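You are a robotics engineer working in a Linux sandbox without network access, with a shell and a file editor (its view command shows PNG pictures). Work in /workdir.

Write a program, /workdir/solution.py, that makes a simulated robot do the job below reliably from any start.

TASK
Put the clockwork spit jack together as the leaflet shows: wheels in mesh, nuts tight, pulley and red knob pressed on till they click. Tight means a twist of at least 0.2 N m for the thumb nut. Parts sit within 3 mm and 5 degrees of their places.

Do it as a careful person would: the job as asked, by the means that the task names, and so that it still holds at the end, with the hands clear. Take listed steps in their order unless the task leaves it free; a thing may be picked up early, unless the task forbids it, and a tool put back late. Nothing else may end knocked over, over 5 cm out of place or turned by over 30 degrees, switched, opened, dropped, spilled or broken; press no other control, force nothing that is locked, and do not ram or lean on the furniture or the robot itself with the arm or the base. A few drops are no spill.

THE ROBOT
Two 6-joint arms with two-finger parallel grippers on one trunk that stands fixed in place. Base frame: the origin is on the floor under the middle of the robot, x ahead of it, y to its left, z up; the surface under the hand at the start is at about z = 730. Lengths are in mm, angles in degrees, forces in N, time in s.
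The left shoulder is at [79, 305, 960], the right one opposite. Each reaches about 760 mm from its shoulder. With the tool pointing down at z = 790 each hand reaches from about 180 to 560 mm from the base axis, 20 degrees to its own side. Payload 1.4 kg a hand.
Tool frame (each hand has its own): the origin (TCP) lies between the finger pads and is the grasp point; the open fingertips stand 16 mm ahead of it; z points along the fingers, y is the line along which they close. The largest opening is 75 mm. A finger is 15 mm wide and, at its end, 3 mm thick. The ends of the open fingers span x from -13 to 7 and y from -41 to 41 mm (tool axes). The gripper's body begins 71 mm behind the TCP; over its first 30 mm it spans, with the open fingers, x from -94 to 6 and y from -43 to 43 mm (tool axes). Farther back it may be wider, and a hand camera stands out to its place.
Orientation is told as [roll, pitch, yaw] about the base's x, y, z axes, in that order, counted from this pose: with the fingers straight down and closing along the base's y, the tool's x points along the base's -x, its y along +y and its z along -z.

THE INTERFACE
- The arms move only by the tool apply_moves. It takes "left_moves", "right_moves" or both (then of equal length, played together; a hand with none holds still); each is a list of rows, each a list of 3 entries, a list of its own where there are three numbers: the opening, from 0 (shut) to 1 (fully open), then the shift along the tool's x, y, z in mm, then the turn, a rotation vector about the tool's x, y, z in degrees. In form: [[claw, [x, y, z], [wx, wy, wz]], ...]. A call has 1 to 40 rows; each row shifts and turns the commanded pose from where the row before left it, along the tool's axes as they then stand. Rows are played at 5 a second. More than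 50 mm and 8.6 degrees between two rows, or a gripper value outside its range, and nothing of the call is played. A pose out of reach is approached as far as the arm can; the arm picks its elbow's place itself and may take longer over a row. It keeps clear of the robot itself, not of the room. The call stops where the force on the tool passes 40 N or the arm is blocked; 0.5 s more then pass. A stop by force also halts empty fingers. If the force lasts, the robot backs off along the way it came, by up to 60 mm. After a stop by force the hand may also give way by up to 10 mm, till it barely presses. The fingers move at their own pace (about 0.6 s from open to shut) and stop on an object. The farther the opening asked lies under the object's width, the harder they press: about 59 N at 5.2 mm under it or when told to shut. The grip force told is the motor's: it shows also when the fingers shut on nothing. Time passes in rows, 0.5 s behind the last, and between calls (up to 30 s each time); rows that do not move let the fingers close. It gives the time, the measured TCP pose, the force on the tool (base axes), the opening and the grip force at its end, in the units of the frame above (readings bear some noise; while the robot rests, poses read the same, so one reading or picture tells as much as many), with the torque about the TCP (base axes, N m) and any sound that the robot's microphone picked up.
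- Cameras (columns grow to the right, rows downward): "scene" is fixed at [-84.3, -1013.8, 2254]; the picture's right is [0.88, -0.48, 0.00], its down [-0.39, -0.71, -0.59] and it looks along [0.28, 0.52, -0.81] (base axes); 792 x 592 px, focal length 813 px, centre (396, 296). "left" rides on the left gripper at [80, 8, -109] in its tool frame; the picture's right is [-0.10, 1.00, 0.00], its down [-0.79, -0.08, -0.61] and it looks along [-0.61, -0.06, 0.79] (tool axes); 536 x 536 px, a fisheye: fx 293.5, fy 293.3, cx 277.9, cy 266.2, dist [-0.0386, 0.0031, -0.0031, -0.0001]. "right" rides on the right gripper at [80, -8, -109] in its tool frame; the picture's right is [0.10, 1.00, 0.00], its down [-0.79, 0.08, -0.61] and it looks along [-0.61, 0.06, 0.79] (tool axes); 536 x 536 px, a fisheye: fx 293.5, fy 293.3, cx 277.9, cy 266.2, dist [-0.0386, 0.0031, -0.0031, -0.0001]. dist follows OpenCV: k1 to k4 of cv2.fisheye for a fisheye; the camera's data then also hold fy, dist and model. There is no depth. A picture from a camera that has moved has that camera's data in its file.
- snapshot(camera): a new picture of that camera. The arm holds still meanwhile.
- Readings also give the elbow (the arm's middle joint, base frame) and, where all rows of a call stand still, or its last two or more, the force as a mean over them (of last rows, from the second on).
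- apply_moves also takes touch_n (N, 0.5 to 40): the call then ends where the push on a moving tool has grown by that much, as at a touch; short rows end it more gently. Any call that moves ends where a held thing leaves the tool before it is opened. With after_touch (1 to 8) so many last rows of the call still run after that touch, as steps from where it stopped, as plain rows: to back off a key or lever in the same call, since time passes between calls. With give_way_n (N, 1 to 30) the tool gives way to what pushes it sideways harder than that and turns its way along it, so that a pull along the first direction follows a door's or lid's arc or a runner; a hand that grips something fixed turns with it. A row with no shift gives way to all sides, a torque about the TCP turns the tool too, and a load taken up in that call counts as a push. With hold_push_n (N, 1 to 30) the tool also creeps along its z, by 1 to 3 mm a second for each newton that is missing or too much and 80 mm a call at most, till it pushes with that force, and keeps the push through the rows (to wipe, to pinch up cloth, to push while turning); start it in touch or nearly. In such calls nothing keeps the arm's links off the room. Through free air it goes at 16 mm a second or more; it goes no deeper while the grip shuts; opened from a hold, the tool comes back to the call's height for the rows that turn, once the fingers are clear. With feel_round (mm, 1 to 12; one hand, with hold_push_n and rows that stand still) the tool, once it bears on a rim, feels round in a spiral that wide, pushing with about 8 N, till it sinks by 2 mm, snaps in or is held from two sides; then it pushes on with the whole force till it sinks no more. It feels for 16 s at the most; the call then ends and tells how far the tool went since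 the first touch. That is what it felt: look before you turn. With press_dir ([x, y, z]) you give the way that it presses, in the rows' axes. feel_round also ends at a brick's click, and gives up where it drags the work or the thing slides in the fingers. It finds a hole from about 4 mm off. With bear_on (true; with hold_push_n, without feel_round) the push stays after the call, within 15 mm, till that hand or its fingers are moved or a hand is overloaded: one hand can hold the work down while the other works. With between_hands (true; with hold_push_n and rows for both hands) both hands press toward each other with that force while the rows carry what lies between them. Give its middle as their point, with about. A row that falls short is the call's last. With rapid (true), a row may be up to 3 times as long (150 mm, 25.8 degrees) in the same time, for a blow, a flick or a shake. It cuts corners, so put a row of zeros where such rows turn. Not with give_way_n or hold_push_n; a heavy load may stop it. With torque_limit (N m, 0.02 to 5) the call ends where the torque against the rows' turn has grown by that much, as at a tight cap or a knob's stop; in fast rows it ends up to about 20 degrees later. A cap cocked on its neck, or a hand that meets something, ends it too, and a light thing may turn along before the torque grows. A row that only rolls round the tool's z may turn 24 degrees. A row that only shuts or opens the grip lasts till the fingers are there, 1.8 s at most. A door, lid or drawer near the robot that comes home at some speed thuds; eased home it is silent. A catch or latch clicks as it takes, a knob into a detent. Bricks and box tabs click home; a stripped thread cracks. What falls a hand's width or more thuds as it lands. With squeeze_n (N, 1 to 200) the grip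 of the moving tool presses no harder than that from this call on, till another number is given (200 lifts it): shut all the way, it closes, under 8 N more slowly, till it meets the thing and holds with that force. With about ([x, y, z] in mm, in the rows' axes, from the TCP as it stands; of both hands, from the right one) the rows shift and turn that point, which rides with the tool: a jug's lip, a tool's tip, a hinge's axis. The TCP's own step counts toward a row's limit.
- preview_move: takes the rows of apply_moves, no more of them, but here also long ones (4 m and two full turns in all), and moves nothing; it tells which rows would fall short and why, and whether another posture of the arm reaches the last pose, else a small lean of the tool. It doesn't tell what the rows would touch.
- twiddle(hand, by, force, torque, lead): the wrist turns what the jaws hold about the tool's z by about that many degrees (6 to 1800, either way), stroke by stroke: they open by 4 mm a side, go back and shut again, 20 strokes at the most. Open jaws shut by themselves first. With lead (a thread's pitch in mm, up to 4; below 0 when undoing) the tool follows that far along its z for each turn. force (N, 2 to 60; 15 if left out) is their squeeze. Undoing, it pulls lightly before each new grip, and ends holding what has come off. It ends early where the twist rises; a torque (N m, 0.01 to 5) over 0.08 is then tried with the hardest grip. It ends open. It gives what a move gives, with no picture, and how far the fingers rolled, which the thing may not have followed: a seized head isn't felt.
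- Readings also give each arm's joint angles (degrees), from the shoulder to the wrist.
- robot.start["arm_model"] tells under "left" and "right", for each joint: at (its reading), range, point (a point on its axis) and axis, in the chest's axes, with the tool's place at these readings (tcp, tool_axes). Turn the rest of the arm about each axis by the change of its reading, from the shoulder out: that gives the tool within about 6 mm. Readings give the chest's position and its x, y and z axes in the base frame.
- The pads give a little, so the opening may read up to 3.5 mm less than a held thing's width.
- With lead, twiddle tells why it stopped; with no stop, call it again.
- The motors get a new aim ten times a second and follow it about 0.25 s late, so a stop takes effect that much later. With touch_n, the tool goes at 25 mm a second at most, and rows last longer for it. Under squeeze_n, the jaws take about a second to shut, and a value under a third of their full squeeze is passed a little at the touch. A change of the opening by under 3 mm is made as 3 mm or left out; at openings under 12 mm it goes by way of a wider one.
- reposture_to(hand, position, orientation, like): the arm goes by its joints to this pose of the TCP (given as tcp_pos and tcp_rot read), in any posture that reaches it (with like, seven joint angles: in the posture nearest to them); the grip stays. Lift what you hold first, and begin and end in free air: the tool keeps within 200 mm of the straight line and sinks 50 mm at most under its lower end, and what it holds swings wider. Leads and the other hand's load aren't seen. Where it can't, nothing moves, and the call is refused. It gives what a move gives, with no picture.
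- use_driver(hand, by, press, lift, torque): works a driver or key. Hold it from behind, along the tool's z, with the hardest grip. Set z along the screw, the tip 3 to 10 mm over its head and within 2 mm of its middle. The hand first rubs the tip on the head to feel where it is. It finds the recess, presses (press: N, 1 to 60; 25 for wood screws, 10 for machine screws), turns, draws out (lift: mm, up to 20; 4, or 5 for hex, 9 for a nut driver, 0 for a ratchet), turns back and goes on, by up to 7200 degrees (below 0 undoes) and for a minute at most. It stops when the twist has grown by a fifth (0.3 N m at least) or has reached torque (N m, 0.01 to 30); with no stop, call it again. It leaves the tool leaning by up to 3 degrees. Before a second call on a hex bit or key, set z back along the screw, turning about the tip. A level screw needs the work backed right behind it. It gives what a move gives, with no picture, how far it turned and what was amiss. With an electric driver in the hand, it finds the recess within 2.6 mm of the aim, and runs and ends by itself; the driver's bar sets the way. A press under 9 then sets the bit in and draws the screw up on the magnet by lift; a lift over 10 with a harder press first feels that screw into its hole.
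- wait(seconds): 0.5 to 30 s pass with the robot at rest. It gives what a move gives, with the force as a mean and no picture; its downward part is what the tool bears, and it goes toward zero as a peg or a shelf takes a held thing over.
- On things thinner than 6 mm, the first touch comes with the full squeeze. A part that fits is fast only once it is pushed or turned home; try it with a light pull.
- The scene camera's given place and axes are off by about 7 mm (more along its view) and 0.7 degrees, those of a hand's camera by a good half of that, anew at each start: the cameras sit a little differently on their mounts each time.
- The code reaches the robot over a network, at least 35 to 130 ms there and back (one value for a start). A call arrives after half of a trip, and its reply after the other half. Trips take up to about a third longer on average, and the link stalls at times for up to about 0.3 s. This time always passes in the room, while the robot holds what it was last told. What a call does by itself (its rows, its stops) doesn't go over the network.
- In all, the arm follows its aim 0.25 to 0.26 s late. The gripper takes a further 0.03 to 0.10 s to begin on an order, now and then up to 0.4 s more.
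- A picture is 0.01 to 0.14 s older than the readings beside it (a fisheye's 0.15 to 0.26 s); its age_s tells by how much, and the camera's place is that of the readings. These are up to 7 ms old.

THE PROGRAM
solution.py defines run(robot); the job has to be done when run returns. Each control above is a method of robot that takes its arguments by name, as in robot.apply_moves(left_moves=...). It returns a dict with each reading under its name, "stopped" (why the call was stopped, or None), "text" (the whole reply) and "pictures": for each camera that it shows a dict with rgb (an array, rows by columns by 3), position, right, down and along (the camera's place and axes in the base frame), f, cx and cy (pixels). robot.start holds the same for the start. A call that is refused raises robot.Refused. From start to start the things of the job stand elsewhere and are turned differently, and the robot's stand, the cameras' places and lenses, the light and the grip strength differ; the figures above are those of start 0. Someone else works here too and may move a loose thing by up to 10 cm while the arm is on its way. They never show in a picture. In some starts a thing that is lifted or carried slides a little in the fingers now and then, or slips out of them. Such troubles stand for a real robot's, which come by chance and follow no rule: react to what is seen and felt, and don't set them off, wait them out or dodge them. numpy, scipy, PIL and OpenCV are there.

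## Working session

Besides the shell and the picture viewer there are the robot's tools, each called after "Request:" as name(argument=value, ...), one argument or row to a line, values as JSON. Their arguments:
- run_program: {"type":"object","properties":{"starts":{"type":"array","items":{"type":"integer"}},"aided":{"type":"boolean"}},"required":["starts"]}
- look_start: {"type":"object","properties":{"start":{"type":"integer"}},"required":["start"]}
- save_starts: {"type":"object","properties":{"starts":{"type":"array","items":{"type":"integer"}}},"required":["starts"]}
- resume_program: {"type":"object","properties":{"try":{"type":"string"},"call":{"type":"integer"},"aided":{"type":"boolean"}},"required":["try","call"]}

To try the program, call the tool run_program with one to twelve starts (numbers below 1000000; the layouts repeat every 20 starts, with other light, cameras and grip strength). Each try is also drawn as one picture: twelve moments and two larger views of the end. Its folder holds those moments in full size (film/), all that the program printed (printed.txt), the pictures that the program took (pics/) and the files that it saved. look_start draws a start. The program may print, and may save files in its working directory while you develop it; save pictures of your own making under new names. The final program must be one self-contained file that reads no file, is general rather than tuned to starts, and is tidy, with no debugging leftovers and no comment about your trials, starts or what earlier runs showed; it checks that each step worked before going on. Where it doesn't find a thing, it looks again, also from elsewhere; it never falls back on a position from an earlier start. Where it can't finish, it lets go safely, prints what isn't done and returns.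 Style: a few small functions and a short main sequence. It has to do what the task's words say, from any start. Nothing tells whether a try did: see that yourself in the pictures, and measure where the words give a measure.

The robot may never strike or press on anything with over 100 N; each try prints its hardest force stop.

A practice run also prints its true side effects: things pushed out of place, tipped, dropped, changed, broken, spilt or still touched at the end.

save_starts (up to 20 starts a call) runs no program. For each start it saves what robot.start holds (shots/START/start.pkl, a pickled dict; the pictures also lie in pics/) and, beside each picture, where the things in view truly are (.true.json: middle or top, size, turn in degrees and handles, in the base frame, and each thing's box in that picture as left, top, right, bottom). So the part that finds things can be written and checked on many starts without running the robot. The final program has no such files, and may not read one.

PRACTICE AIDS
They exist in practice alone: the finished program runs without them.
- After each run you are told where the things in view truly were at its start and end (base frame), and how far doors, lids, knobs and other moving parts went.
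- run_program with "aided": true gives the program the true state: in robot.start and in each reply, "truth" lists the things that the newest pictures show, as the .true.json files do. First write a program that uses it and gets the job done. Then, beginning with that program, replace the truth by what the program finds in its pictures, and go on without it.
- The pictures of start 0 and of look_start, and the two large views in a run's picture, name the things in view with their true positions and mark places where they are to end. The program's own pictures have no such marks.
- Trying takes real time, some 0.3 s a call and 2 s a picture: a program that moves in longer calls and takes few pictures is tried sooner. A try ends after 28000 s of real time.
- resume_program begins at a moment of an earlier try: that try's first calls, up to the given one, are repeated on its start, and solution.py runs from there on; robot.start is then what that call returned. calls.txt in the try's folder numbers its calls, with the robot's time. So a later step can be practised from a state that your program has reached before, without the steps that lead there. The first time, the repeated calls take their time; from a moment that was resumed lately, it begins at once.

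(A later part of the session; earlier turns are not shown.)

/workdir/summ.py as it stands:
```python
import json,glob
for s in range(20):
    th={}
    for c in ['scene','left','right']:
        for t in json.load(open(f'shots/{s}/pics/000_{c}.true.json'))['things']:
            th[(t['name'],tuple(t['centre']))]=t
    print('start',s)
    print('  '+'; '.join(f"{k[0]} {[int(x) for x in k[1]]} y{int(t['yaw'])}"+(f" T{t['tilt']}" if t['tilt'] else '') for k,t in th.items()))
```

```bash
cd /workdir && cat src/70_handle.py t/common.py t/e2.py t/e3.py t/wr.py build.py sheet.py; cat dev.py
```

```text
# ---------------------------------------------------------------- picking up and putting down

IN_HAND = np.array([2.5, 0.7, 2.5, 2.0, 5.0, 3.0])    # doubts on a held part's pose, in the tool's axes


def bodies_near(bench, point, without=None, reach=110):
    return [t.body for t in bench.things if t is not without and np.linalg.norm(t.middle - point) < reach + t.shape.radius]


def bear(arm, thing, held, push=0.0):
    """Lets the hand bear a part's weight, less a downward push."""
    arm.load = (thing.kind.weight - push) * UP, carry(held, thing.shape.middle if push == 0 else np.zeros(3))


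def pick(bench, thing, move):
    """Takes a part up; gives its pose in the tool's axes."""
    arm, grasp, kind = move.arm, move.grasp, thing.kind
    tool = move.start @ grasp.T
    bench.go(arm, raised(tool, 25), opening=grasp.width + PICK_GAP)
    view = arm.look()
    T, score, _ = fit(kind.shape, move.start, [view], np.array([3, 3, 2.5, 2, 2, 4]), blockers=bodies_near(bench, thing.middle, thing))
    say('pick', kind.name, arm.side, round(score, 2), gap(T, move.start)); snap(view, thing.middle, kind.shape.radius + 25, [(kind.shape, T)], f'pick {score:.2f}')
    thing.T = T = kind.nearest(T, move.start)
    tool = pose(carry(T, grasp.T[:3, 3]), tool[:3, :3] if abs(T[2, 2]) > 0.99 and len(kind.spins) > 4 else T[:3, :3] @ grasp.T[:3, :3])
    arm.settle(raised(tool, 12), 1.0)
    arm.move(tool, 4)
    say('at', arm.settle(tool, 1.0, tries=2))
    arm.grip(0, squeeze_n=60)
    if abs(arm.width + 1.5 - grasp.width) > 3.5:
        arm.grip(grasp.width + PICK_GAP)
        arm.move(raised(tool, 30))
        raise Stuck(f"the fingers missed the {kind.name}")
    held = inverse(grasp.T)
    bear(arm, thing, held)
    bench.things.remove(thing)
    arm.move(raised(tool, 25), 6)
    return held


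def hand_bodies(tool, width):
    return [(fingers(round(width), 0.7), tool), (WRIST, tool)]


def in_hand(bench, arm, thing, held, views):
    """Measures a held part's pose, in the axes of the tool as the arm's readings place it."""
    tool = views[0].T @ inverse(arm.mount())
    blockers = hand_bodies(tool, arm.width)[:1] + bodies_near(bench, tool[:3, 3])
    T, score, H = fit(thing.shape, tool @ held, views, trust_about(tool @ held, tool, IN_HAND), blockers=blockers)
    say('in hand', round(score, 2), gap(inverse(tool) @ T, held), 'tool', gap(tool, arm.tool()), 'sd', np.sqrt(np.diag(np.linalg.inv(H + 1e-3 * np.eye(6)))) * 10)
    for v in views: snap(v, T[:3, 3], thing.shape.radius + 30, [(thing.shape, T)] + [t.body for t in bench.things if t.seat or t is bench.frame], f'hand {score:.2f}')
    return inverse(tool) @ T, inverse(arm.tool()) @ T


def let_go(bench, arm, thing, held, rise=25):
    """Opens the fingers a little and lifts the hand off the part."""
    arm.load = np.zeros(3), np.zeros(3)
    arm.follow([arm.joints])
    thing.T = arm.tool() @ held
    bench.things.append(thing)
    arm.grip(arm.width + 2 + DROP_GAP)
    arm.move(raised(arm.tool(), rise), 6)


def put_down(bench, thing, move, held):
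    """Sets a held part down on the table."""
    arm = move.arm
    bench.go(arm, raised(move.end, 20) @ inverse(held), (thing.shape, held))
    held = in_hand(bench, arm, thing, held, [arm.look()])[0]
    end = thing.kind.nearest(move.end, arm.tool() @ held)
    arm.move(raised(end, 8) @ inverse(held), 5)
    arm.move(raised(end, -4) @ inverse(held), 2)
    say('down', gap(arm.tool() @ held, end))
    let_go(bench, arm, thing, held)


def watch(bench, arm, thing, T):
    """Brings the other hand to where its camera best shows how far ahead of this one a held part hangs."""
    other, tool = bench.other(arm), arm.tool()
    ahead, blockers = unit((T[:3, 3] - carry(tool, arm.lens[:3, 3])) * [1, 1, 0]), hand_bodies(tool, arm.width) + bodies_near(bench, T[:3, 3])

    def worth(pose_):
        points, _, _, rates = other.imagine(pose_).trace(thing.shape, T, blockers)
        H = rates.T @ rates + np.eye(3) * 1e-3
        return H[:2, :2] @ ahead[:2] @ ahead[:2] - (H[2] @ ahead) ** 2 / H[2, 2]

    poses = [X for X in viewpoints(bench, other, T[:3, 3], (210, 270)) if apart(X, tool) > 35]
    for X in sorted(poses, key=worth, reverse=True)[:6]:
        with suppress(Stuck):
            return bench.go(other, X, opening=75)
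    raise Stuck("the other hand finds no place to watch from")


def sight_part(bench, arm, thing, held):
    """Measures a held part against the jack, with the cameras of both hands."""
    views, tool = [arm.look(), bench.other(arm).look()], arm.tool()
    marks = [t.body for t in bench.things if t.kind is frame or t.seat and t.kind is bridge]
    others = [t.body for t in bench.things if t.seat and t.kind is not bridge]
    for view in views:
        T0 = view.T
        score = register(view, marks, others + hand_bodies(tool, arm.width) + [(thing.shape, tool @ held)], carry(tool, held[:3, 3]))
        say('reg', round(score, 2), gap(view.T @ inverse(T0) @ tool, tool))
    return in_hand(bench, arm, thing, held, views)


def line_up(bench, arm, thing, held, goal, lead):
    """Hangs a held part right over the tip of its peg; gives its pose in the tool's axes and the pose it is to end in."""
    bench.go(arm, raised(goal, lead + 9) @ inverse(held), (thing.shape, held))
    watch(bench, arm, thing, arm.tool() @ held)
    for k in range(4):
        held, hung = sight_part(bench, arm, thing, held)
        goal = thing.kind.nearest(goal, arm.tool() @ hung)
        miss = gap(raised(goal, lead + 3), arm.tool() @ hung)
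        say('miss', miss)
        if k and np.linalg.norm(miss * [1, 1, 0.3, 0.4, 0.4, 0.3]) < 1.0:
            break
        say('settled', arm.settle(raised(goal, lead + 3) @ inverse(hung), 0.4, hung[:3, 3]))
    return hung, goal
import pickle,time,sys,io,glob,traceback
np.set_printoptions(precision=1,suppress=True,linewidth=200)
G=globals()
class Rec:
    def __init__(s,robot,n=0): s.r=robot; s.start=robot.start; s.Refused=robot.Refused; s.n=n; s.f=open('log.txt','w',buffering=1); s.truth=robot.start.get('truth') or []; G['LOG']=s
    def say(s,*a): print(f'[{s.n}]',*a,file=s.f)
    def __getattr__(s,name):
        def call(**k):
            r=getattr(s.r,name)(**k); s.n+=name!='preview_move'
            if r.get('truth'): s.truth=r['truth']
            if name!='snapshot':
                side=k.get('hand') or ('left' if 'left_moves' in k else 'right'); o={a:b for a,b in k.items() if 'moves' not in a}
                extra=[l for l in r['text'].split('\n') if l and 'joints allow' not in l and not l.startswith(('left_','right_','clock','chest','truth'))]
                s.say(name[:5],side[0],len(k.get(side+'_moves',[])),o or '',r.get(side+'_tcp_pos'),'F',r.get(side+'_wrist_force'),'M',r.get(side+'_torque'),'w',r.get(side+'_gripper_width'),r.get(side+'_gripper_force'),' | '.join(extra)[:400])
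            return r
        return call
def say(*a): LOG.say('##',*a)
class Pk(pickle.Pickler):
    def persistent_id(s,o):
        if isinstance(o,(Rec,)): return 'LOG'
        if isinstance(o,(type,Shape)) or type(o).__name__=='Kind':
            for k,v in G.items():
                if v is o: return k
class Upk(pickle.Unpickler):
    def persistent_load(s,k): return G[k]
def keep(name,o):
    if hasattr(o,'known'): o.known=(None,None)
    Pk(open(f'{name}.pk','wb')).dump((LOG.n,o)); say('checkpoint',name)
def back(robot,path):
    Rec(robot); LOG.n,o=Upk(open(path,'rb')).load(); return o
def tp(p,pitch,yaw,roll=0): return pose(p,turn(UP,yaw)@turn([0,1,0],-pitch)@turn(UP,roll)@FINGERS_DOWN)
def viewpose(a,target,dist,pitch,side=0,roll=0,off=8):
    az=heading(np.array(target)-a.base)+side
    T=tp([0,0,0],pitch,az,roll); d=T[:3,:3]@[-np.sin(np.radians(off)),0,np.cos(np.radians(off))]
    T[:3,3]=np.array(target)-d*dist-T[:3,:3]@a.lens[:3,3]
    return T
NAMES={'spring barrel':barrel,'large wheel':large_wheel,'small wheel':small_wheel,'fan fly':fly,'steel pillar':pillar,'brass bridge':bridge,'ratchet':ratchet,'steel pawl':pawl,'winding key':key,'bronze bell':bell,'thumb nut':nut,'boxwood pulley':pulley,'bell knob':knob}
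def absorb(B,th):
    for t in th:
        k=NAMES.get(t['name'])
        if k is None or any(x.kind is k and np.linalg.norm(x.middle-carry(B.W,t['centre']))<12 for x in B.things): continue
        R=turn(UP,t['yaw']); B.things.append(Thing(k.shape,B.W@pose(t['centre']-R@k.shape.middle,R),k)); B.things[-1].tilt=t.get('tilt',0)
def setup(robot):
    B=Bench(Rec(robot)); th=robot.start['truth']; t=[t for t in th if t['name']=='jack frame'][0]; c=np.array(t['centre'],float); F0=pose([*c[:2],MAT_TOP],turn(UP,t['yaw']))
    br=[t for t in th if 'bridge' in t['name']][0]['centre']; B.mat.T=pose([br[0]-41,br[1]+324,MAT_TOP]); B.W=np.eye(4); absorb(B,th)
    B.frame=Thing(FRAME,F0,frame); B.things.append(B.frame); V=[]; S=[]
    for a in B.arms: B.park(a)
    for a in B.arms:
        B.go(a,tp([470,a.base[1]*1.1,900],10,0)); vs=[a.look()]; absorb(B,LOG.truth); a.grip(15); vs.append(a.look()); find_mount(a,vs); n=0
        for dist,pitch,side,roll in [(300,15,0,0),(230,40,20,0),(260,20,0,-50),(330,45,0,50),(230,35,-25,30),(400,20,0,0),(260,55,0,-30),(380,60,20,10),(220,50,-20,-10),(300,35,0,-40),(350,35,-20,60),(250,5,0,40),(420,45,-10,0),(300,60,-20,20)]:
            T=viewpose(a,c-[0,0,20],dist,pitch,side,roll,14)
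            if n>=6 or a.ease(T[None])[0]<6 or B.relief().hand_room(T[None],20)[0]<15: continue
            B.go(a,T); V.append(a.look()); n+=1; absorb(B,LOG.truth)
        B.park(a)
    for v in V:
        T,sc,H=find_frame(v.arm.own(v,v.q,v.width))
        if sc>.45: S.append((v,inverse(v.T)@T,H))
    for it in range(3):
        F,m,sd=calibrate(B.arms,S); old={x[0]:x[1] for x in S}; R=[sight(v.arm.own(v,v.q,v.width),[F]+([v.T@old[v]] if v in old else [])) for v in V]; S=[r[0] for r in R if r[1]>.45]
    F,m,sd=calibrate(B.arms,S); B.W=F@inverse(F0); B.mat.T=B.W@B.mat.T; say('calib',m,len(B.things))
    for t in B.things: t.T=B.W@t.T
    return B
_note=Arm.note; WR=[]
def note(s,r):
    _note(s,r)
    if hasattr(s,'aim'): s._r=(s.q,np.r_[s.force,r[s.side+'_torque']])
Arm.note=note
_play=Arm.play
def play(s,aims,*a,**k):
    q0=s.q; r=_play(s,aims,*a,**k); WR.append((s.side,q0,aims[-1],s.q,s._r[1],s.rates(s.q)[1],s.effort(s.q),r,k)); pickle.dump(WR,open('wr.pk','wb')); return r
Arm.play=play
def snap(v,c,half,things,name):
    c=np.array(c,float); z=unit(c-v.eye); x=unit(np.cross(z,UP)) if abs(z[2])<0.97 else unit(np.cross(v.T[:3,1],z)); y=np.cross(z,x); scale=200/half
    a,b=np.meshgrid((np.arange(400)-200)/scale,(np.arange(400)-200)/scale); im=cv2.remap(v.rgb,v.project(c+a[...,None]*x+b[...,None]*y).astype(np.float32),None,cv2.INTER_CUBIC)
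    im=(255*(im/255)**.65).astype(np.uint8); L=np.linalg.norm(c-v.eye)
    for k,(s,T) in enumerate(things):
        for p in v.trace(s,T,[t for j,t in enumerate(things) if j!=k],2.5)[0]-v.eye:
            u=int(round(p@x/(p@z)*L*scale+200)); w=int(round(p@y/(p@z)*L*scale+200))
            if 0<=u<399 and 0<=w<399: im[w:w+2,u:u+2]=[(0,255,0),(255,0,255),(0,255,255),(255,0,0)][k%4]
    cv2.putText(im,f'{LOG.n} {name}',(2,14),0,.5,(255,255,0),1); G['NS']=G.get('NS',0)+1; cv2.imwrite(f'x{NS:03d}.jpg',im[...,::-1])
def lower(B,arm,thing,held,goal,hs):
    for h in hs:
        arm.move(raised(goal,h)@inverse(held),3); say('h',h,gap(arm.tool()@held,raised(goal,h)),arm.force)
def goals_of(B,seat): return [B.frame.T@pose([*seat.at,seat.height],turn(UP,y)) for y in seat.yaws]
def spots_of(B,thing): return lambda:[free_spot(B,np.array([320,y]),np.array([50,50]),thing) for y in (270,-270)]
def run(robot):
    B=back(robot,'/workdir/runs/011_start13/cal.pk'); L,R=B.arms; B.frame.kind=frame
    for a in B.arms: a.picture=LOG.start['pictures'].get(a.side) if LOG.start.get('pictures') else None; a.picture=pickle.load(open('/workdir/shots/13/start.pkl','rb'))['pictures'][a.side]
    for t in B.things: t.kind=[k for k in KINDS if k.name==t.kind.name][0]
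    F=B.frame; spot=free_spot(B,np.array([330,0]),np.array([66,116]),F); say(spot)
    m=plan(B,F,[pose(spot,turn(UP,-90))],25,lambda:[spot]); say(m.arm.side,m.cost,m.final,m.grasp)
    held=pick(B,F,m); put_down(B,F,m,held)
    V=[]
    for a in B.arms:
        P=viewpoints(B,a,F.middle,(260,)); B.go(a,P[len(P)//2],opening=75); V.append(a.look()); B.park(a)
    T,sc,H=fit(FRAME,F.T,V,np.array([8,8,3,1,1,5])); say('frame',sc,gap(T,F.T),T[:3,3]); F.T=T
    for v in V: snap(v,F.middle,130,[F.body],'frame')
    keep('frame',B)
    for seat in SEATS[:2]:
        th=[t for t in B.things if t.kind is seat.kind and not t.seat][0]
        m=plan(B,th,goals_of(B,seat),seat.lead+9,spots_of(B,th)); say(m.arm.side,m.cost,m.final,m.grasp); a=m.arm
        held=pick(B,th,m); held,goal=line_up(B,a,th,held,m.end,seat.lead)
        lower(B,a,th,held,goal,[seat.lead-8,seat.lead-20,15,-3]); let_go(B,a,th,held,40); th.seat=seat
        v=B.other(a).look(); snap(v,th.middle,70,[th.body,F.body],'done'); B.park(B.other(a))
def run(robot):
    B=Bench(Rec(robot)); L,R=B.arms; B.park(R); out=[]
    B.go(L,tp([330,40,880],20,-44)); a0=L.aim.copy()
    def rec(tag,a,n=1): L.play([a]*n); out.append((tag,a-a0,L.q-a0,L.reply['clock']))
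    for j in (1,2,3):
        for d in (3,0):
            for k in range(3): rec('time',a0+np.eye(6)[j]*d)
    for j in range(6):
        for d in list(np.arange(0.3,2,.3))+list(np.arange(1.5,-2,-.3))+list(np.arange(-1.5,0.1,.3)): rec('stair%d'%j,a0+np.eye(6)[j]*d,2)
    rng=np.random.default_rng(0)
    for k in range(60): rec('rand',a0+rng.normal(0,1.2,6),2)
    pickle.dump(out,open('out.pk','wb'))
from dev import *
W=pickle.load(open(sys.argv[1]+'/wr.pk','rb'))
for side,q0,aim,q,w,J,eff,r,k in W[int(sys.argv[2]):int(sys.argv[3])]:
    print(side[0],'q',np.round(q),'dq',np.round(q-q0,1),'aim-q',np.round(aim-q-eff,1),'eff',np.round(eff,1),'F',w[:3])
#!/usr/bin/env python3
"""build.py [test.py] : concatenates src (and a test's run) into solution.py"""
import glob,sys
parts=[open(f).read().strip('\n') for f in sorted(glob.glob('/workdir/src/*.py'))]
parts+=[open(f).read() for f in sys.argv[1:]]
open('/workdir/solution.py','w').write('\n\n\n'.join(parts)+'\n')
import sys,glob,cv2
from dev import tile
f=sorted(glob.glob(f'/workdir/runs/{sys.argv[1]}/x*.jpg')); sl=eval('slice('+sys.argv[2].replace(':',',')+')') if len(sys.argv)>2 else slice(None)
f=f[sl]; n=len(f); sc=1 if n<=12 else .75 if n<=24 else .6; cols=4 if n<=12 else 6 if n<=24 else 8
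tile([cv2.resize(cv2.imread(x)[...,::-1],None,fx=sc,fy=sc,interpolation=cv2.INTER_AREA) for x in f],cols); print(n)
import glob,pickle,sys,json,time
import numpy as np,cv2
np.set_printoptions(precision=2,suppress=True,linewidth=200)
import os
if os.path.exists("/workdir/v/m.png"): os.remove("/workdir/v/m.png")
for _f in sorted(glob.glob('/workdir/src/[0-8]*.py')): exec(compile(open(_f).read(),_f,'exec'))
def crop(v,c,half=50,scale=5,things=(),blockers=(),gamma=0.75,aspect=1.0,dots=True):
    """upright pinhole crop around world point c with model edges drawn"""
    c=np.array(c,float); z=unit(c-v.eye); x=unit(np.cross(z,UP)) if abs(z[2])<0.97 else unit(np.cross(z,-v.T[:3,1])*-1); y=np.cross(z,x)
    H=int(2*half*scale); W=int(H*aspect)
    a,b=np.meshgrid((np.arange(W)-W/2)/scale,(np.arange(H)-H/2)/scale)
    im=cv2.remap(v.rgb,v.project(c+a[...,None]*x+b[...,None]*y).astype(np.float32),None,cv2.INTER_CUBIC)
    im=(255*(im/255)**gamma).astype(np.uint8); L=np.linalg.norm(c-v.eye)
    for k,(s,T) in enumerate(things):
        P=v.trace(s,T,[t for j,t in enumerate(things) if j!=k]+list(blockers),2.0)[0]-v.eye
        for p in P:
            u=int(round((p@x/(p@z)*L*scale+W/2))); w=int(round((p@y/(p@z)*L*scale+H/2)))
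            if 0<=u<W-1 and 0<=w<H-1: im[w:w+(2 if scale>3 else 1),u:u+(2 if scale>3 else 1)]=[(0,255,0),(255,0,255),(0,255,255),(255,0,0)][k%4]
    return im
def tile(ims,cols,out='/workdir/v/m.png',labels=None):
    h=max(i.shape[0] for i in ims); w=max(i.shape[1] for i in ims); W=np.zeros((h*((len(ims)+cols-1)//cols),w*min(cols,len(ims)),3),np.uint8)
    for k,i in enumerate(ims):
        W[k//cols*h:k//cols*h+i.shape[0],k%cols*w:k%cols*w+i.shape[1]]=i
        if labels is not None: cv2.putText(W,str(labels[k]),(k%cols*w+2,k//cols*h+12),0,0.42,(255,255,0),1)
    cv2.imwrite(out,W[...,::-1])
def edge_ids(shape,T,eye,spacing):
    a,b,n1,n2=shape.edges.transpose(1,0,2); look=carry(inverse(T),eye)-a
    one,two=(look*n1).sum(1)>0,(look*n2).sum(1)>0; ids=np.nonzero((one!=two)|(shape.sharp&one))[0]
    ends=np.cumsum(np.linalg.norm(np.cross((b-a)[ids],unit(look[ids])),axis=1)); at=np.arange(spacing/2,ends[-1],spacing); i=np.searchsorted(ends,at)
    return ids[i],1-(ends[i]-at)/np.diff(np.r_[0,ends])[i]
def fit_dims(make,x,obs,blurs=(2,1.5,1,1,.7,.7,.7),prior=2.0,free=None,cams=False):
    """make(x)->Shape ; obs: list of [T, [views], dof(6)] ; fits x and each T (and view poses if cams)"""
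    x=np.array(x,float); x0=x.copy(); n=len(x); free=np.arange(n) if free is None else np.array(free)
    for blur in blurs:
        m=len(free); cache={}
        def shapes(key):
            if key not in cache:
                mk=(lambda y:make(y)) if key is None else (lambda y:make(y,key))
                S=mk(x); cache[key]=S,[(mk(x+0.01*np.eye(n)[j]).edges[:,:2]-S.edges[:,:2])*100 for j in free]
            return cache[key]
        groups=[(o,[v]) for o in obs for v in o[1]] if cams else [(o,o[1]) for o in obs]
        Hs=np.eye(m)/prior**2; gs=(x0-x)[free]/prior**2; back=[]; tot=[0,0]
        for o,vs in groups:
            T=o[0]; H=np.zeros((m+6,m+6)); g=np.zeros(m+6)
            for v in vs:
                S,dS=shapes(getattr(v,'key',None))
                size=np.linalg.norm(carry(T,S.middle)-v.eye)/v.focal[0]; ids,sh=edge_ids(S,T,v.eye,2*size)
                P=carry(T,S.edges[ids,0]*(1-sh[:,None])+S.edges[ids,1]*sh[:,None]); ok=v.sees(P,[(S,T)]+list(o[3] if len(o)>3 else []))
                if getattr(v,'ok',None) is not None: ok&=sample(v.ok,v.project(P)[None])[0]>250
                if ok.sum()<8: continue
                ids,sh=ids[ok],sh[ok]; P=P[ok]; al=unit(S.edges[ids,1]-S.edges[ids,0])@T[:3,:3].T
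                px=v.project(P); rt=v.project(P+0.01*np.eye(3)[:,None])*100-px*100; nr=unit(np.einsum('kni,nk->ni',rt,al))[:,::-1]*[1,-1]; rt=np.einsum('kni,ni->nk',rt,nr)
                off,cl=v.edges_near(px,nr,int(3*blur+1)); od=cl*np.exp(-.5*(off/blur)**2); w=od.sum(1)/(od.sum(1)+.25); ms=(od*off).sum(1)/(od.sum(1)+1e-9)
                Jd=np.array([(((d[ids,0]*(1-sh[:,None])+d[ids,1]*sh[:,None])@T[:3,:3].T)*rt).sum(1) for d in dS]).reshape(m,len(ids)).T
                J=np.c_[Jd,rt,np.radians(np.cross(P-T[:3,3],rt))]; sc=J.T*w/(2*blur)**2; H+=sc@J; g+=sc@ms; tot[0]+=od.max(1).sum(); tot[1]+=len(P)
            H[m:,m:]+=np.diag(1/np.array(o[2],float)**2); Hi=np.linalg.inv(H[m:,m:])
            Hs+=H[:m,:m]-H[:m,m:]@Hi@H[m:,:m]; gs+=g[:m]-H[:m,m:]@Hi@g[m:]; back.append((o,vs,Hi,H[m:,:m],g[m:]))
        dx=np.linalg.solve(Hs,gs); x[free]+=dx
        for o,vs,Hi,B,g in back:
            T2=nudged(o[0],Hi@(g-B@dx))
            if cams: vs[0].T=o[0]@inverse(T2)@vs[0].T
            else: o[0]=T2
    print('score',tot[0]/tot[1],'sd',np.sqrt(np.diag(np.linalg.inv(Hs))))
    return x
class Fake:
    def __init__(s,start): s.start=start
def arms_of(start): return {s:Arm(Fake(start),s) for s in ('left','right')}
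def gridim(im,u0,v0,sc,step=10,su=1,sv=1):
    im=im.copy()
    for k in range(-300,301,step):
        u=int((k-u0)*sc*su); v=int((k-v0)*sc*sv)
        if 0<=u<im.shape[1]: im[::3,u]=(0,255,0); cv2.putText(im,str(k),(u+1,10),0,0.35,(0,255,255),1)
        if 0<=v<im.shape[0]: im[v,::3]=(0,255,0); cv2.putText(im,str(k),(1,v-1),0,0.35,(0,255,255),1)
    return im

def load(path,show=True):
    """calibrated views of a data run"""
    st,log=pickle.load(open(path+'/log.pkl','rb')); A=arms_of(st)
    for l in log: l['v']=A[l['side']].own(View(l['pic']),l['q'],l['width'])
    for side,a in A.items(): find_mount(a,[l['v'] for l in log if l['tag']=='claw' and l['side']==side])
    S=[]; V=[l['v'] for l in log if l['tag']=='frame']
    for v in V:
        v.arm.own(v,v.q,v.width); T,sc,H=find_frame(v)
        if sc>.45: S.append((v,inverse(v.T)@T,H))
    for it in range(3):
        F,m,sd=calibrate(list(A.values()),S); old={s[0]:s[1] for s in S}; R=[sight(v.arm.own(v,v.q,v.width),[F]+([v.T@old[v]] if v in old else [])) for v in V]; S=[r[0] for r in R if r[1]>.45]
    F,m,sd=calibrate(list(A.values()),S)
    if show: print(path,F[:3,3],turn_of(F)[2:],[(t['centre'],t['yaw']) for t in st['truth'] if 'frame' in t['name']],'\n',m,np.array([r[1] for r in R]),'\n',A['left'].fault,A['right'].fault)
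    for l in log: A[l['side']].own(l['v'],l['q'],l['width'])
    return st,log,A,F,S
def truthW(st,F):
    t=[t for t in st['truth'] if 'frame' in t['name']][0]; return F@inverse(pose([*t['centre'][:2],742],turn(UP,t['yaw'])))
def partviews(runs=('009_start3','009_start13','008_start3','008_start13','008_start12','008_start8')):
    f='/workdir/v/pv.pkl'; out=[]
    for r in runs:
        st,log,A,F,S=load('/workdir/runs/'+r,False); W=truthW(st,F)
        for t in st['truth']:
            c=carry(W,t['centre']); vs=sorted([l['v'] for l in log if l['v'].sees(c[None])[0] and l['v'].inside(l['v'].project(c),25)],key=lambda v:np.linalg.norm(v.eye-c))
            out.append(dict(run=r,name=t['name'],c=c,yaw=t['yaw']+heading(W[:3,0]),tilt=t.get('tilt',0),views=vs,t=t))
    return out
```

```bash
cd /workdir && python3 summ.py | cut -c1-420; ls runs
```

```text
start 0
  jack frame [506, -123, 790] y-90; spring barrel [534, 59, 769] y95; large wheel [504, 150, 777] y170; small wheel [356, 267, 757] y138; fan fly [454, 313, 769] y-59; steel pillar [509, 269, 770] y65; steel pillar [563, 271, 770] y-155; steel pillar [336, 195, 737] y-91 T90; brass bridge [534, -449, 776] y-90; ratchet [365, 27, 745] y-48 T48; steel pawl [442, 158, 746] y-13; winding key [413, -364, 763] y-173; bronz
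start 1
  jack frame [576, 194, 790] y87; spring barrel [570, 363, 769] y-173; large wheel [474, 625, 766] y-105; small wheel [618, 475, 769] y92; fan fly [427, 269, 769] y142; steel pillar [382, 573, 737] y-90 T90; steel pillar [408, 533, 758] y79; steel pillar [499, 444, 770] y3; brass bridge [584, -149, 776] y-90; ratchet [546, 549, 746] y139; steel pawl [470, 118, 746] y179; winding key [496, -19, 763] y46; bronze bell [
start 2
  jack frame [556, 27, 790] y-90; spring barrel [616, 216, 769] y-46; large wheel [519, 297, 777] y-90; small wheel [420, 345, 769] y-72; fan fly [461, 243, 769] y-71; steel pillar [456, 93, 770] y-90; steel pillar [609, 309, 770] y-137; steel pillar [385, 248, 737] y93 T90; brass bridge [584, -299, 776] y-90; ratchet [422, 462, 746] y139; steel pawl [426, 61, 746] y9; winding key [467, -297, 763] y-143; bronze bell 
start 3
  jack frame [506, -23, 790] y-90; spring barrel [519, 151, 769] y139; large wheel [443, 257, 777] y-45; small wheel [444, 337, 769] y-180; fan fly [542, 409, 769] y-144; steel pillar [519, 352, 770] y-171; steel pillar [563, 225, 770] y158; steel pillar [326, 278, 737] y-88 T90; brass bridge [534, -349, 776] y-90; ratchet [356, 337, 741] y-74 T26; steel pawl [385, 407, 746] y-30; winding key [379, -233, 763] y-82; b
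start 4
  jack frame [606, -73, 790] y-90; spring barrel [629, 107, 769] y107; large wheel [569, 197, 777] y-90; small wheel [564, 279, 769] y-90; fan fly [472, 405, 739] y177 T83; steel pillar [434, 45, 737] y-92 T90; steel pillar [633, 302, 770] y62; steel pillar [427, 284, 737] y-89 T90; brass bridge [634, -399, 776] y-90; ratchet [491, 112, 746] y-154; steel pawl [479, 301, 746] y157; winding key [508, -495, 763] y-109; 
start 5
  jack frame [556, -23, 790] y-90; spring barrel [539, 155, 769] y-90; large wheel [599, 447, 758] y-15 T60; small wheel [606, 341, 769] y89; fan fly [631, 274, 769] y-4; steel pillar [422, 382, 770] y-6; steel pillar [522, 236, 770] y27; steel pillar [455, 61, 770] y148; brass bridge [584, -349, 776] y-90; ratchet [412, 134, 743] y-47 T34; steel pawl [614, 219, 746] y-86; winding key [482, -480, 751] y170; bronze be
start 6
  jack frame [555, 76, 790] y-94; spring barrel [566, 237, 769] y180; large wheel [451, 363, 777] y-113; small wheel [629, 324, 769] y-56; fan fly [417, 453, 769] y124; steel pillar [432, 261, 770] y116; steel pillar [564, 485, 770] y-139; steel pillar [512, 465, 770] y160; brass bridge [580, -240, 776] y-90; ratchet [446, 158, 746] y20; steel pawl [600, 438, 746] y11; winding key [488, -264, 763] y104; bronze bell [
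start 7
  jack frame [641, -74, 790] y88; spring barrel [673, 123, 769] y-6; large wheel [483, 195, 777] y94; small wheel [650, 276, 769] y128; fan fly [470, 340, 769] y171; steel pillar [646, 216, 770] y-46; steel pillar [572, 290, 770] y47; steel pillar [466, 3, 770] y78; brass bridge [625, -407, 776] y-90; ratchet [521, 292, 746] y101; steel pawl [485, -44, 746] y125; winding key [544, -152, 763] y94; bronze bell [476, -1
start 8
  jack frame [556, -123, 790] y-90; spring barrel [564, 95, 769] y131; large wheel [433, 272, 777] y-33; small wheel [514, 229, 769] y-90; fan fly [557, 283, 769] y161; steel pillar [581, 237, 770] y89; steel pillar [510, 309, 770] y-89; steel pillar [624, 185, 770] y170; brass bridge [584, -449, 776] y-90; ratchet [432, 129, 746] y-145; steel pawl [429, -213, 746] y-47; winding key [447, -452, 763] y-16; bronze bell
start 9
  jack frame [506, 127, 790] y-90; spring barrel [558, 306, 769] y-17; large wheel [362, 195, 766] y137; small wheel [457, 397, 769] y111; fan fly [448, 294, 769] y-60; steel pillar [471, 465, 770] y174; steel pillar [513, 575, 758] y-17; steel pillar [329, 382, 737] y89 T90; brass bridge [534, -199, 776] y-90; ratchet [403, 29, 746] y122; steel pawl [390, 320, 746] y20; winding key [371, -266, 763] y150; bronze bell
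start 10
  jack frame [556, -84, 790] y-90; spring barrel [618, 103, 769] y108; large wheel [603, 209, 777] y12; small wheel [432, 259, 769] y-34; fan fly [576, 363, 758] y-75; steel pillar [528, 207, 770] y39; steel pillar [480, 104, 770] y-1; steel pillar [488, 189, 770] y127; brass bridge [584, -410, 776] y-90; ratchet [413, 100, 743] y35 T39; steel pawl [414, -109, 743] y-176 T45; winding key [406, -301, 751] y147; bronze
start 11
  jack frame [606, -73, 790] y-90; spring barrel [589, 105, 769] y-90; large wheel [544, 202, 777] y-15; small wheel [671, 207, 769] y-152; fan fly [642, 321, 769] y132; steel pillar [482, -120, 770] y-23; steel pillar [521, 66, 770] y-125; steel pillar [455, 67, 758] y74; brass bridge [634, -399, 776] y-90; ratchet [519, 339, 746] y-88; steel pawl [458, 117, 734] y-81; winding key [438, -487, 736] y-88 T100; bronze 
start 12
  jack frame [506, 77, 790] y-90; spring barrel [551, 268, 769] y-80; large wheel [389, 194, 777] y-172; small wheel [477, 421, 769] y8; fan fly [541, 470, 769] y-167; steel pillar [384, 297, 770] y-72; steel pillar [413, 548, 737] y-1 T90; steel pillar [555, 512, 770] y-9; brass bridge [534, -249, 776] y-90; ratchet [391, 97, 746] y-155; steel pawl [533, 422, 746] y-47; winding key [445, -361, 763] y160; bronze bell
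start 13
  jack frame [506, -23, 790] y-90; spring barrel [489, 155, 769] y-90; large wheel [469, 247, 777] y-90; small wheel [584, 221, 769] y133; fan fly [416, 355, 769] y105; steel pillar [401, 202, 770] y177; steel pillar [460, 414, 770] y67; steel pillar [474, 335, 770] y-135; brass bridge [534, -349, 776] y-90; ratchet [557, 315, 746] y-61; steel pawl [555, 374, 746] y53; winding key [426, -473, 751] y-156; bronze bell 
start 14
  jack frame [556, 27, 790] y-90; spring barrel [539, 205, 769] y-90; large wheel [591, 310, 777] y-24; small wheel [488, 308, 769] y19; fan fly [491, 477, 758] y-32; steel pillar [414, 474, 758] y72; steel pillar [459, 120, 770] y137; steel pillar [478, 171, 770] y-120; brass bridge [584, -299, 776] y-90; ratchet [571, 425, 746] y56; steel pawl [437, 43, 746] y-155; winding key [440, -449, 736] y20 T100; bronze bell
start 15
  jack frame [565, 8, 790] y85; spring barrel [595, 195, 769] y-5; large wheel [519, 297, 777] y-90; small wheel [597, 472, 757] y24; fan fly [521, 229, 769] y-141; steel pillar [603, 304, 770] y-62; steel pillar [530, 147, 770] y-8; steel pillar [598, 410, 770] y179; brass bridge [584, -299, 776] y-90; ratchet [444, 64, 746] y-165; steel pawl [436, 249, 746] y82; winding key [406, -249, 751] y7; bronze bell [516, -1
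start 16
  jack frame [554, -10, 790] y4; spring barrel [535, 111, 769] y-17; large wheel [629, 278, 777] y-13; small wheel [464, 244, 769] y-175; fan fly [569, 402, 769] y35; steel pillar [410, 351, 758] y72; steel pillar [585, 338, 770] y123; steel pillar [603, 201, 770] y-26; brass bridge [584, -349, 776] y-90; ratchet [530, 270, 746] y97; steel pawl [496, 360, 746] y-32; winding key [408, -264, 751] y-89; bronze bell [491
start 17
  jack frame [556, 177, 790] y-90; spring barrel [588, 355, 769] y13; large wheel [431, 624, 766] y70; small wheel [576, 563, 769] y13; fan fly [434, 268, 769] y-5; steel pillar [631, 466, 770] y-162; steel pillar [424, 550, 770] y151; steel pillar [492, 584, 770] y161; brass bridge [584, -149, 776] y-90; ratchet [441, 421, 746] y156; steel pawl [504, 328, 746] y-142; winding key [499, -49, 763] y-132; bronze bell [4
start 18
  jack frame [556, -73, 790] y-90; spring barrel [598, 121, 769] y-154; large wheel [607, 221, 777] y-147; small wheel [497, 73, 769] y-86; fan fly [577, 338, 769] y-33; steel pillar [536, 287, 770] y-84; steel pillar [551, 380, 758] y100; steel pillar [501, 336, 770] y-118; brass bridge [584, -399, 776] y-90; ratchet [429, 114, 746] y-42; steel pawl [462, -142, 746] y-113; winding key [455, -545, 736] y179 T100; bro
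start 19
  jack frame [556, -23, 790] y-90; spring barrel [539, 155, 769] y-90; large wheel [466, 368, 777] y-92; small wheel [576, 326, 769] y-116; fan fly [597, 402, 769] y36; steel pillar [602, 202, 770] y-91; steel pillar [456, 218, 770] y143; steel pillar [475, 426, 758] y175; brass bridge [584, -349, 776] y-90; ratchet [442, 163, 746] y137; steel pawl [432, 33, 746] y-44; winding key [461, -450, 763] y155; bronze bell [
002_start0
003_start0
004_start0
005_start0
005_start1
005_start2
005_start3
006_start12
006_start2
006_start3
007_start0
008_start12
008_start13
008_start3
008_start8
009_start13
009_start3
009_start9
010_start13
011_start13
012_start13
013_start13
014_start13
```

```bash
cd /workdir && python3 summ.py | sed 's/spring //; s/steel //g; s/brass //; s/winding //; s/bronze //; s/thumb //g; s/jack //' | tr ';' '\n' | grep -E "start| T[0-9]" | tr '\n' ';' | sed 's/start/\nstart/g' | cut -c1-400; ls runs/013_start13 runs/003_start0/pics; cat runs/013_start13/log.txt | cut -c1-200 | tail -60
```

```text
start 0; pillar [336, 195, 737] y-91 T90; ratchet [365, 27, 745] y-48 T48;
start 1; pillar [382, 573, 737] y-90 T90;
start 2; pillar [385, 248, 737] y93 T90; nut [407, 1, 740] y162 T27; nut [411, -421, 740] y48 T30; nut [444, -196, 751] y160 T10;
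start 3; pillar [326, 278, 737] y-88 T90; ratchet [356, 337, 741] y-74 T26; nut [453, -499, 737] y-103 T180;
start 4; fan fly [472, 405, 739] y177 T83; pillar [434, 45, 737] y-92 T90; pillar [427, 284, 737] y-89 T90; bell [456, -49, 753] y115 T22;
start 5; large wheel [599, 447, 758] y-15 T60; ratchet [412, 134, 743] y-47 T34; nut [402, 39, 743] y91 T90;
start 6; nut [404, 65, 740] y161 T30;
start 7; nut [445, -274, 743] y-87 T90;
start 8;
start 9; pillar [329, 382, 737] y89 T90;
start 10; ratchet [413, 100, 743] y35 T39; pawl [414, -109, 743] y-176 T45; nut [409, -426, 740] y95 T32;
start 11; key [438, -487, 736] y-88 T100;
start 12; pillar [413, 548, 737] y-1 T90; nut [359, -14, 740] y-73 T30;
start 13; nut [359, -430, 740] y-80 T31; nut [358, -108, 740] y75 T28;
start 14; key [440, -449, 736] y20 T100;
start 15; nut [408, -20, 740] y75 T29;
start 16; nut [489, -482, 743] y-3 T90; nut [404, -174, 743] y-90 T90;
start 17; nut [409, -25, 742] y16 T49;
start 18; key [455, -545, 736] y179 T100; nut [458, -277, 752] y-149 T37;
start 19; nut [409, -28, 742] y136 T49;
runs/003_start0/pics:
000_left.json
000_left.png
000_right.json
000_right.png
000_scene.json
000_scene.png
003_right.json
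003_right.png
005_right.json
005_right.png
008_right.json
008_right.png
010_right.json
010_right.png
012_right.json
012_right.png
014_right.json
014_right.png
016_right.json
016_right.png
019_right.json
019_right.png
021_right.json
021_right.png
023_right.json
023_right.png
025_right.json
025_right.png
027_right.json
027_right.png

runs/013_start13:
calls.txt
film
film.png
frame.pk
log.txt
pics
printed.txt
solution.py
wr.pk
x001.jpg
x002.jpg
x003.jpg
x004.jpg
x005.jpg
x006.jpg
x007.jpg
x008.jpg
x009.jpg
x010.jpg
x011.jpg
x012.jpg
x013.jpg
x014.jpg
x015.jpg
[85] ## in hand 0.15 [-0.3  0.1 -2.6 -0.7 -0.9  0.2] tool [ 0.  0. -0. -0.  0. -0.] sd [ 2.6  5.   1.7  4.9  4.  58.1]
[85] ## miss [ 1.   2.8 -5.7 -1.  -0.7  0. ]
[86] apply r 1  [298.8, 56.3, 862.0] F [-2.4, -4.3, -1.5] M [-0.02, 0.04, -0.02] w 15.5 58.0 
[87] apply r 1  [301.7, 57.4, 866.7] F [-0.5, 1.7, -4.7] M [0.02, -0.01, -0.05] w 15.5 57.3 
[88] apply r 1  [302.9, 56.6, 867.1] F [0.3, 2.9, -1.9] M [-0.06, 0.0, -0.02] w 15.5 57.9 
[89] apply r 1  [303.1, 56.5, 867.6] F [-0.4, 0.7, -2.7] M [0.0, -0.02, -0.06] w 15.5 58.1 
[89] ## settled [-0.7 -0.1  0.5]
[91] ## reg 0.0 [-0. -0.  0.  0. -0. -0.]
[91] ## reg 0.57 [-1.  -0.7 -0.9 -0.1  0.2 -0.2]
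[91] ## in hand 0.2 [-5.3  0.6  2.5  0.2 -5.8  1.1] tool [-0.  0. -0.  0. -0. -0.] sd [ 2.3  4.   1.3  3.7  5.7 50.3]
[91] ## miss [-2.2 -5.3 -1.8 -5.7  1.7 -0. ]
[92] apply r 1  [299.8, 56.4, 864.4] F [-0.5, -1.7, -1.0] M [-0.02, 0.0, 0.0] w 15.5 58.3 
[93] apply r 1  [298.7, 56.4, 865.6] F [2.3, 2.2, -3.5] M [-0.04, 0.03, -0.05] w 15.5 57.8 
[94] apply r 1  [300.3, 56.9, 866.7] F [0.7, 1.5, -2.6] M [-0.04, 0.05, 0.01] w 15.5 58.1 
[95] apply r 1  [299.8, 54.9, 866.0] F [1.1, 0.9, -1.9] M [0.01, 0.05, 0.0] w 15.5 57.8 
[95] ## settled [-0.1  2.2  1.8]
[97] ## reg 0.0 [ 0.  0.  0. -0. -0. -0.]
[97] ## reg 0.56 [-1.3 -0.8 -1.2 -0.1  0.2 -0.3]
[97] ## in hand 0.45 [-0.8 -0.3 -1.   0.4  5.7 -1. ] tool [ 0.  0.  0.  0. -0.  0.] sd [ 1.8  2.7  1.   2.8  5.1 37.5]
[97] ## miss [-0.3  2.4  0.4  6.1 -1.2  0. ]
[98] apply r 1  [300.1, 51.2, 863.0] F [0.8, 1.0, -2.2] M [-0.06, -0.02, 0.03] w 15.5 58.3 
[99] apply r 1  [301.0, 50.9, 863.3] F [0.8, 1.9, -3.1] M [0.01, 0.07, -0.04] w 15.5 57.5 
[100] apply r 1  [298.5, 52.6, 863.8] F [-0.8, -0.4, -3.3] M [0.01, 0.0, 0.04] w 15.5 57.9 
[101] apply r 1  [299.3, 53.7, 864.8] F [1.0, 0.2, -3.1] M [0.0, 0.05, -0.06] w 15.5 58.6 
[101] ## settled [-0.7 -0.7 -0.4]
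[103] ## reg 0.0 [ 0.  0.  0. -0. -0.  0.]
[103] ## reg 0.55 [-1.8 -0.7 -1.3 -0.2  0.2 -0.3]
[103] ## in hand 0.49 [ 0.1  0.1 -0.2  0.6  0.2  0.6] tool [ 0.  0.  0. -0. -0. -0.] sd [ 1.8  2.9  0.8  2.6  3.  41.1]
[103] ## miss [-0.6 -0.5 -0.4  0.  -0.   0. ]
[104] apply r 4  [299.2, 55.8, 859.4] F [-2.1, -4.1, 5.2] M [-0.17, 0.11, -0.05] w 15.5 58.1 
[104] ## h 74 [ 1.   3.2  7.   0.6 -0.4  0.1] [-2.1 -4.1  5.2]
[105] apply r 7  [301.2, 53.8, 839.6] F [-2.8, -0.9, 0.2] M [0.08, 0.02, 0.0] w 15.5 57.6 
[105] ## h 62 [ 0.8  2.8 -0.8  0.4 -0.2  0.2] [-2.8 -0.9  0.2]
[106] apply r 16  [303.0, 58.4, 797.7] F [0.6, 1.6, -0.3] M [0.07, 0.04, 0.01] w 14.6 57.8 
[106] ## h 15 [ 2.5  9.3  4.9  2.  -0.2  0.5] [ 0.6  1.6 -0.3]
[107] apply r 8  [300.5, 59.6, 779.1] F [-0.3, 0.2, 0.7] M [-0.01, 0.1, 0.02] w 14.6 58.1 
[107] ## h -3 [ 2.6  9.2  4.4  1.9 -0.5  0.5] [-0.3  0.2  0.7]
[108] apply r 1  [300.2, 59.8, 778.8] F [-1.7, -4.0, 5.9] M [0.17, 0.01, 0.06] w 14.6 58.1 
[109] apply r 1  [299.5, 58.8, 775.9] F [0.7, -1.0, 1.6] M [0.01, 0.05, 0.03] w 22.5 0.1 
[110] apply r 7  [301.0, 59.5, 816.6] F [0.1, -0.7, -1.4] M [0.06, 0.01, 0.01] w 22.5 0.0 
[112] apply l 40  [312.9, 464.1, 926.0] F [-0.6, -1.4, -1.1] M [0.02, -0.01, -0.01] w 75.1 0.1 
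[112] ## left 1.6413696041362467 True Grasp(T=array([[-1. ,  0. ,  0.2, -1.3],
       [ 0. ,  1. ,  0. ,  0. ],
       [-0.2,  0. , -1. , 51.9],
       [ 0. ,  0. ,  0. ,  1. ]]), width=15.6, flaw=np.float64(0.43333333333333335))
[113] apply l 27  [468.8, 243.0, 817.0] F [0.4, 0.1, 1.8] M [-0.01, 0.0, -0.02] w 28.4 0.1 
[114] ## pick large wheel left 0.44 [-1.1  2.5  0.1  0.3  0.1 -0.1]
[115] apply l 1  [467.8, 249.5, 802.7] F [0.4, -1.1, -0.1] M [0.02, 0.07, 0.04] w 28.4 0.0 
[116] apply l 1  [464.5, 245.4, 804.2] F [1.4, 1.2, -1.9] M [-0.02, 0.01, 0.02] w 28.4 0.0 
[117] apply l 1  [467.0, 242.7, 805.2] F [-0.2, 0.9, -0.5] M [-0.03, -0.01, -0.02] w 28.4 0.1 
[118] apply l 1  [467.3, 247.6, 806.9] F [1.5, -0.2, -0.7] M [0.03, -0.03, -0.03] w 28.4 0.1 
[119] apply l 4  [467.8, 247.5, 792.0] F [0.6, -0.7, 0.7] M [0.0, 0.03, 0.03] w 28.4 0.0 
[120] apply l 1  [464.3, 247.0, 791.6] F [4.0, 0.6, -0.7] M [-0.02, 0.04, -0.01] w 28.4 0.1 
[121] apply l 1  [465.4, 246.1, 794.0] F [-0.4, 0.4, -0.7] M [0.02, 0.01, 0.03] w 28.4 0.0 
[121] ## at [ 2.7 -1.   0.8]
[122] apply l 1 {'squeeze_n': 60} [465.7, 244.9, 794.3] F [0.1, 1.2, -0.1] M [-0.01, -0.02, 0.01] w 14.9 58.4 
[123] apply l 5  [467.3, 246.9, 819.1] F [-0.6, -0.5, -2.3] M [0.0, -0.03, 0.04] w 14.9 58.6 
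[124] apply r 40  [321.9, -438.7, 912.5] F [1.7, -0.2, -0.6] M [-0.01, 0.0, -0.05] w 22.5 0.1 
[125] apply r 5  [280.0, -468.2, 928.1] F [0.2, 0.2, -1.4] M [0.0, -0.03, -0.06] w 22.5 0.1 
[126] apply l 22  [296.1, 21.8, 852.0] F [0.4, -0.7, 0.3] M [0.02, 0.02, 0.0] w 14.9 57.6 
```

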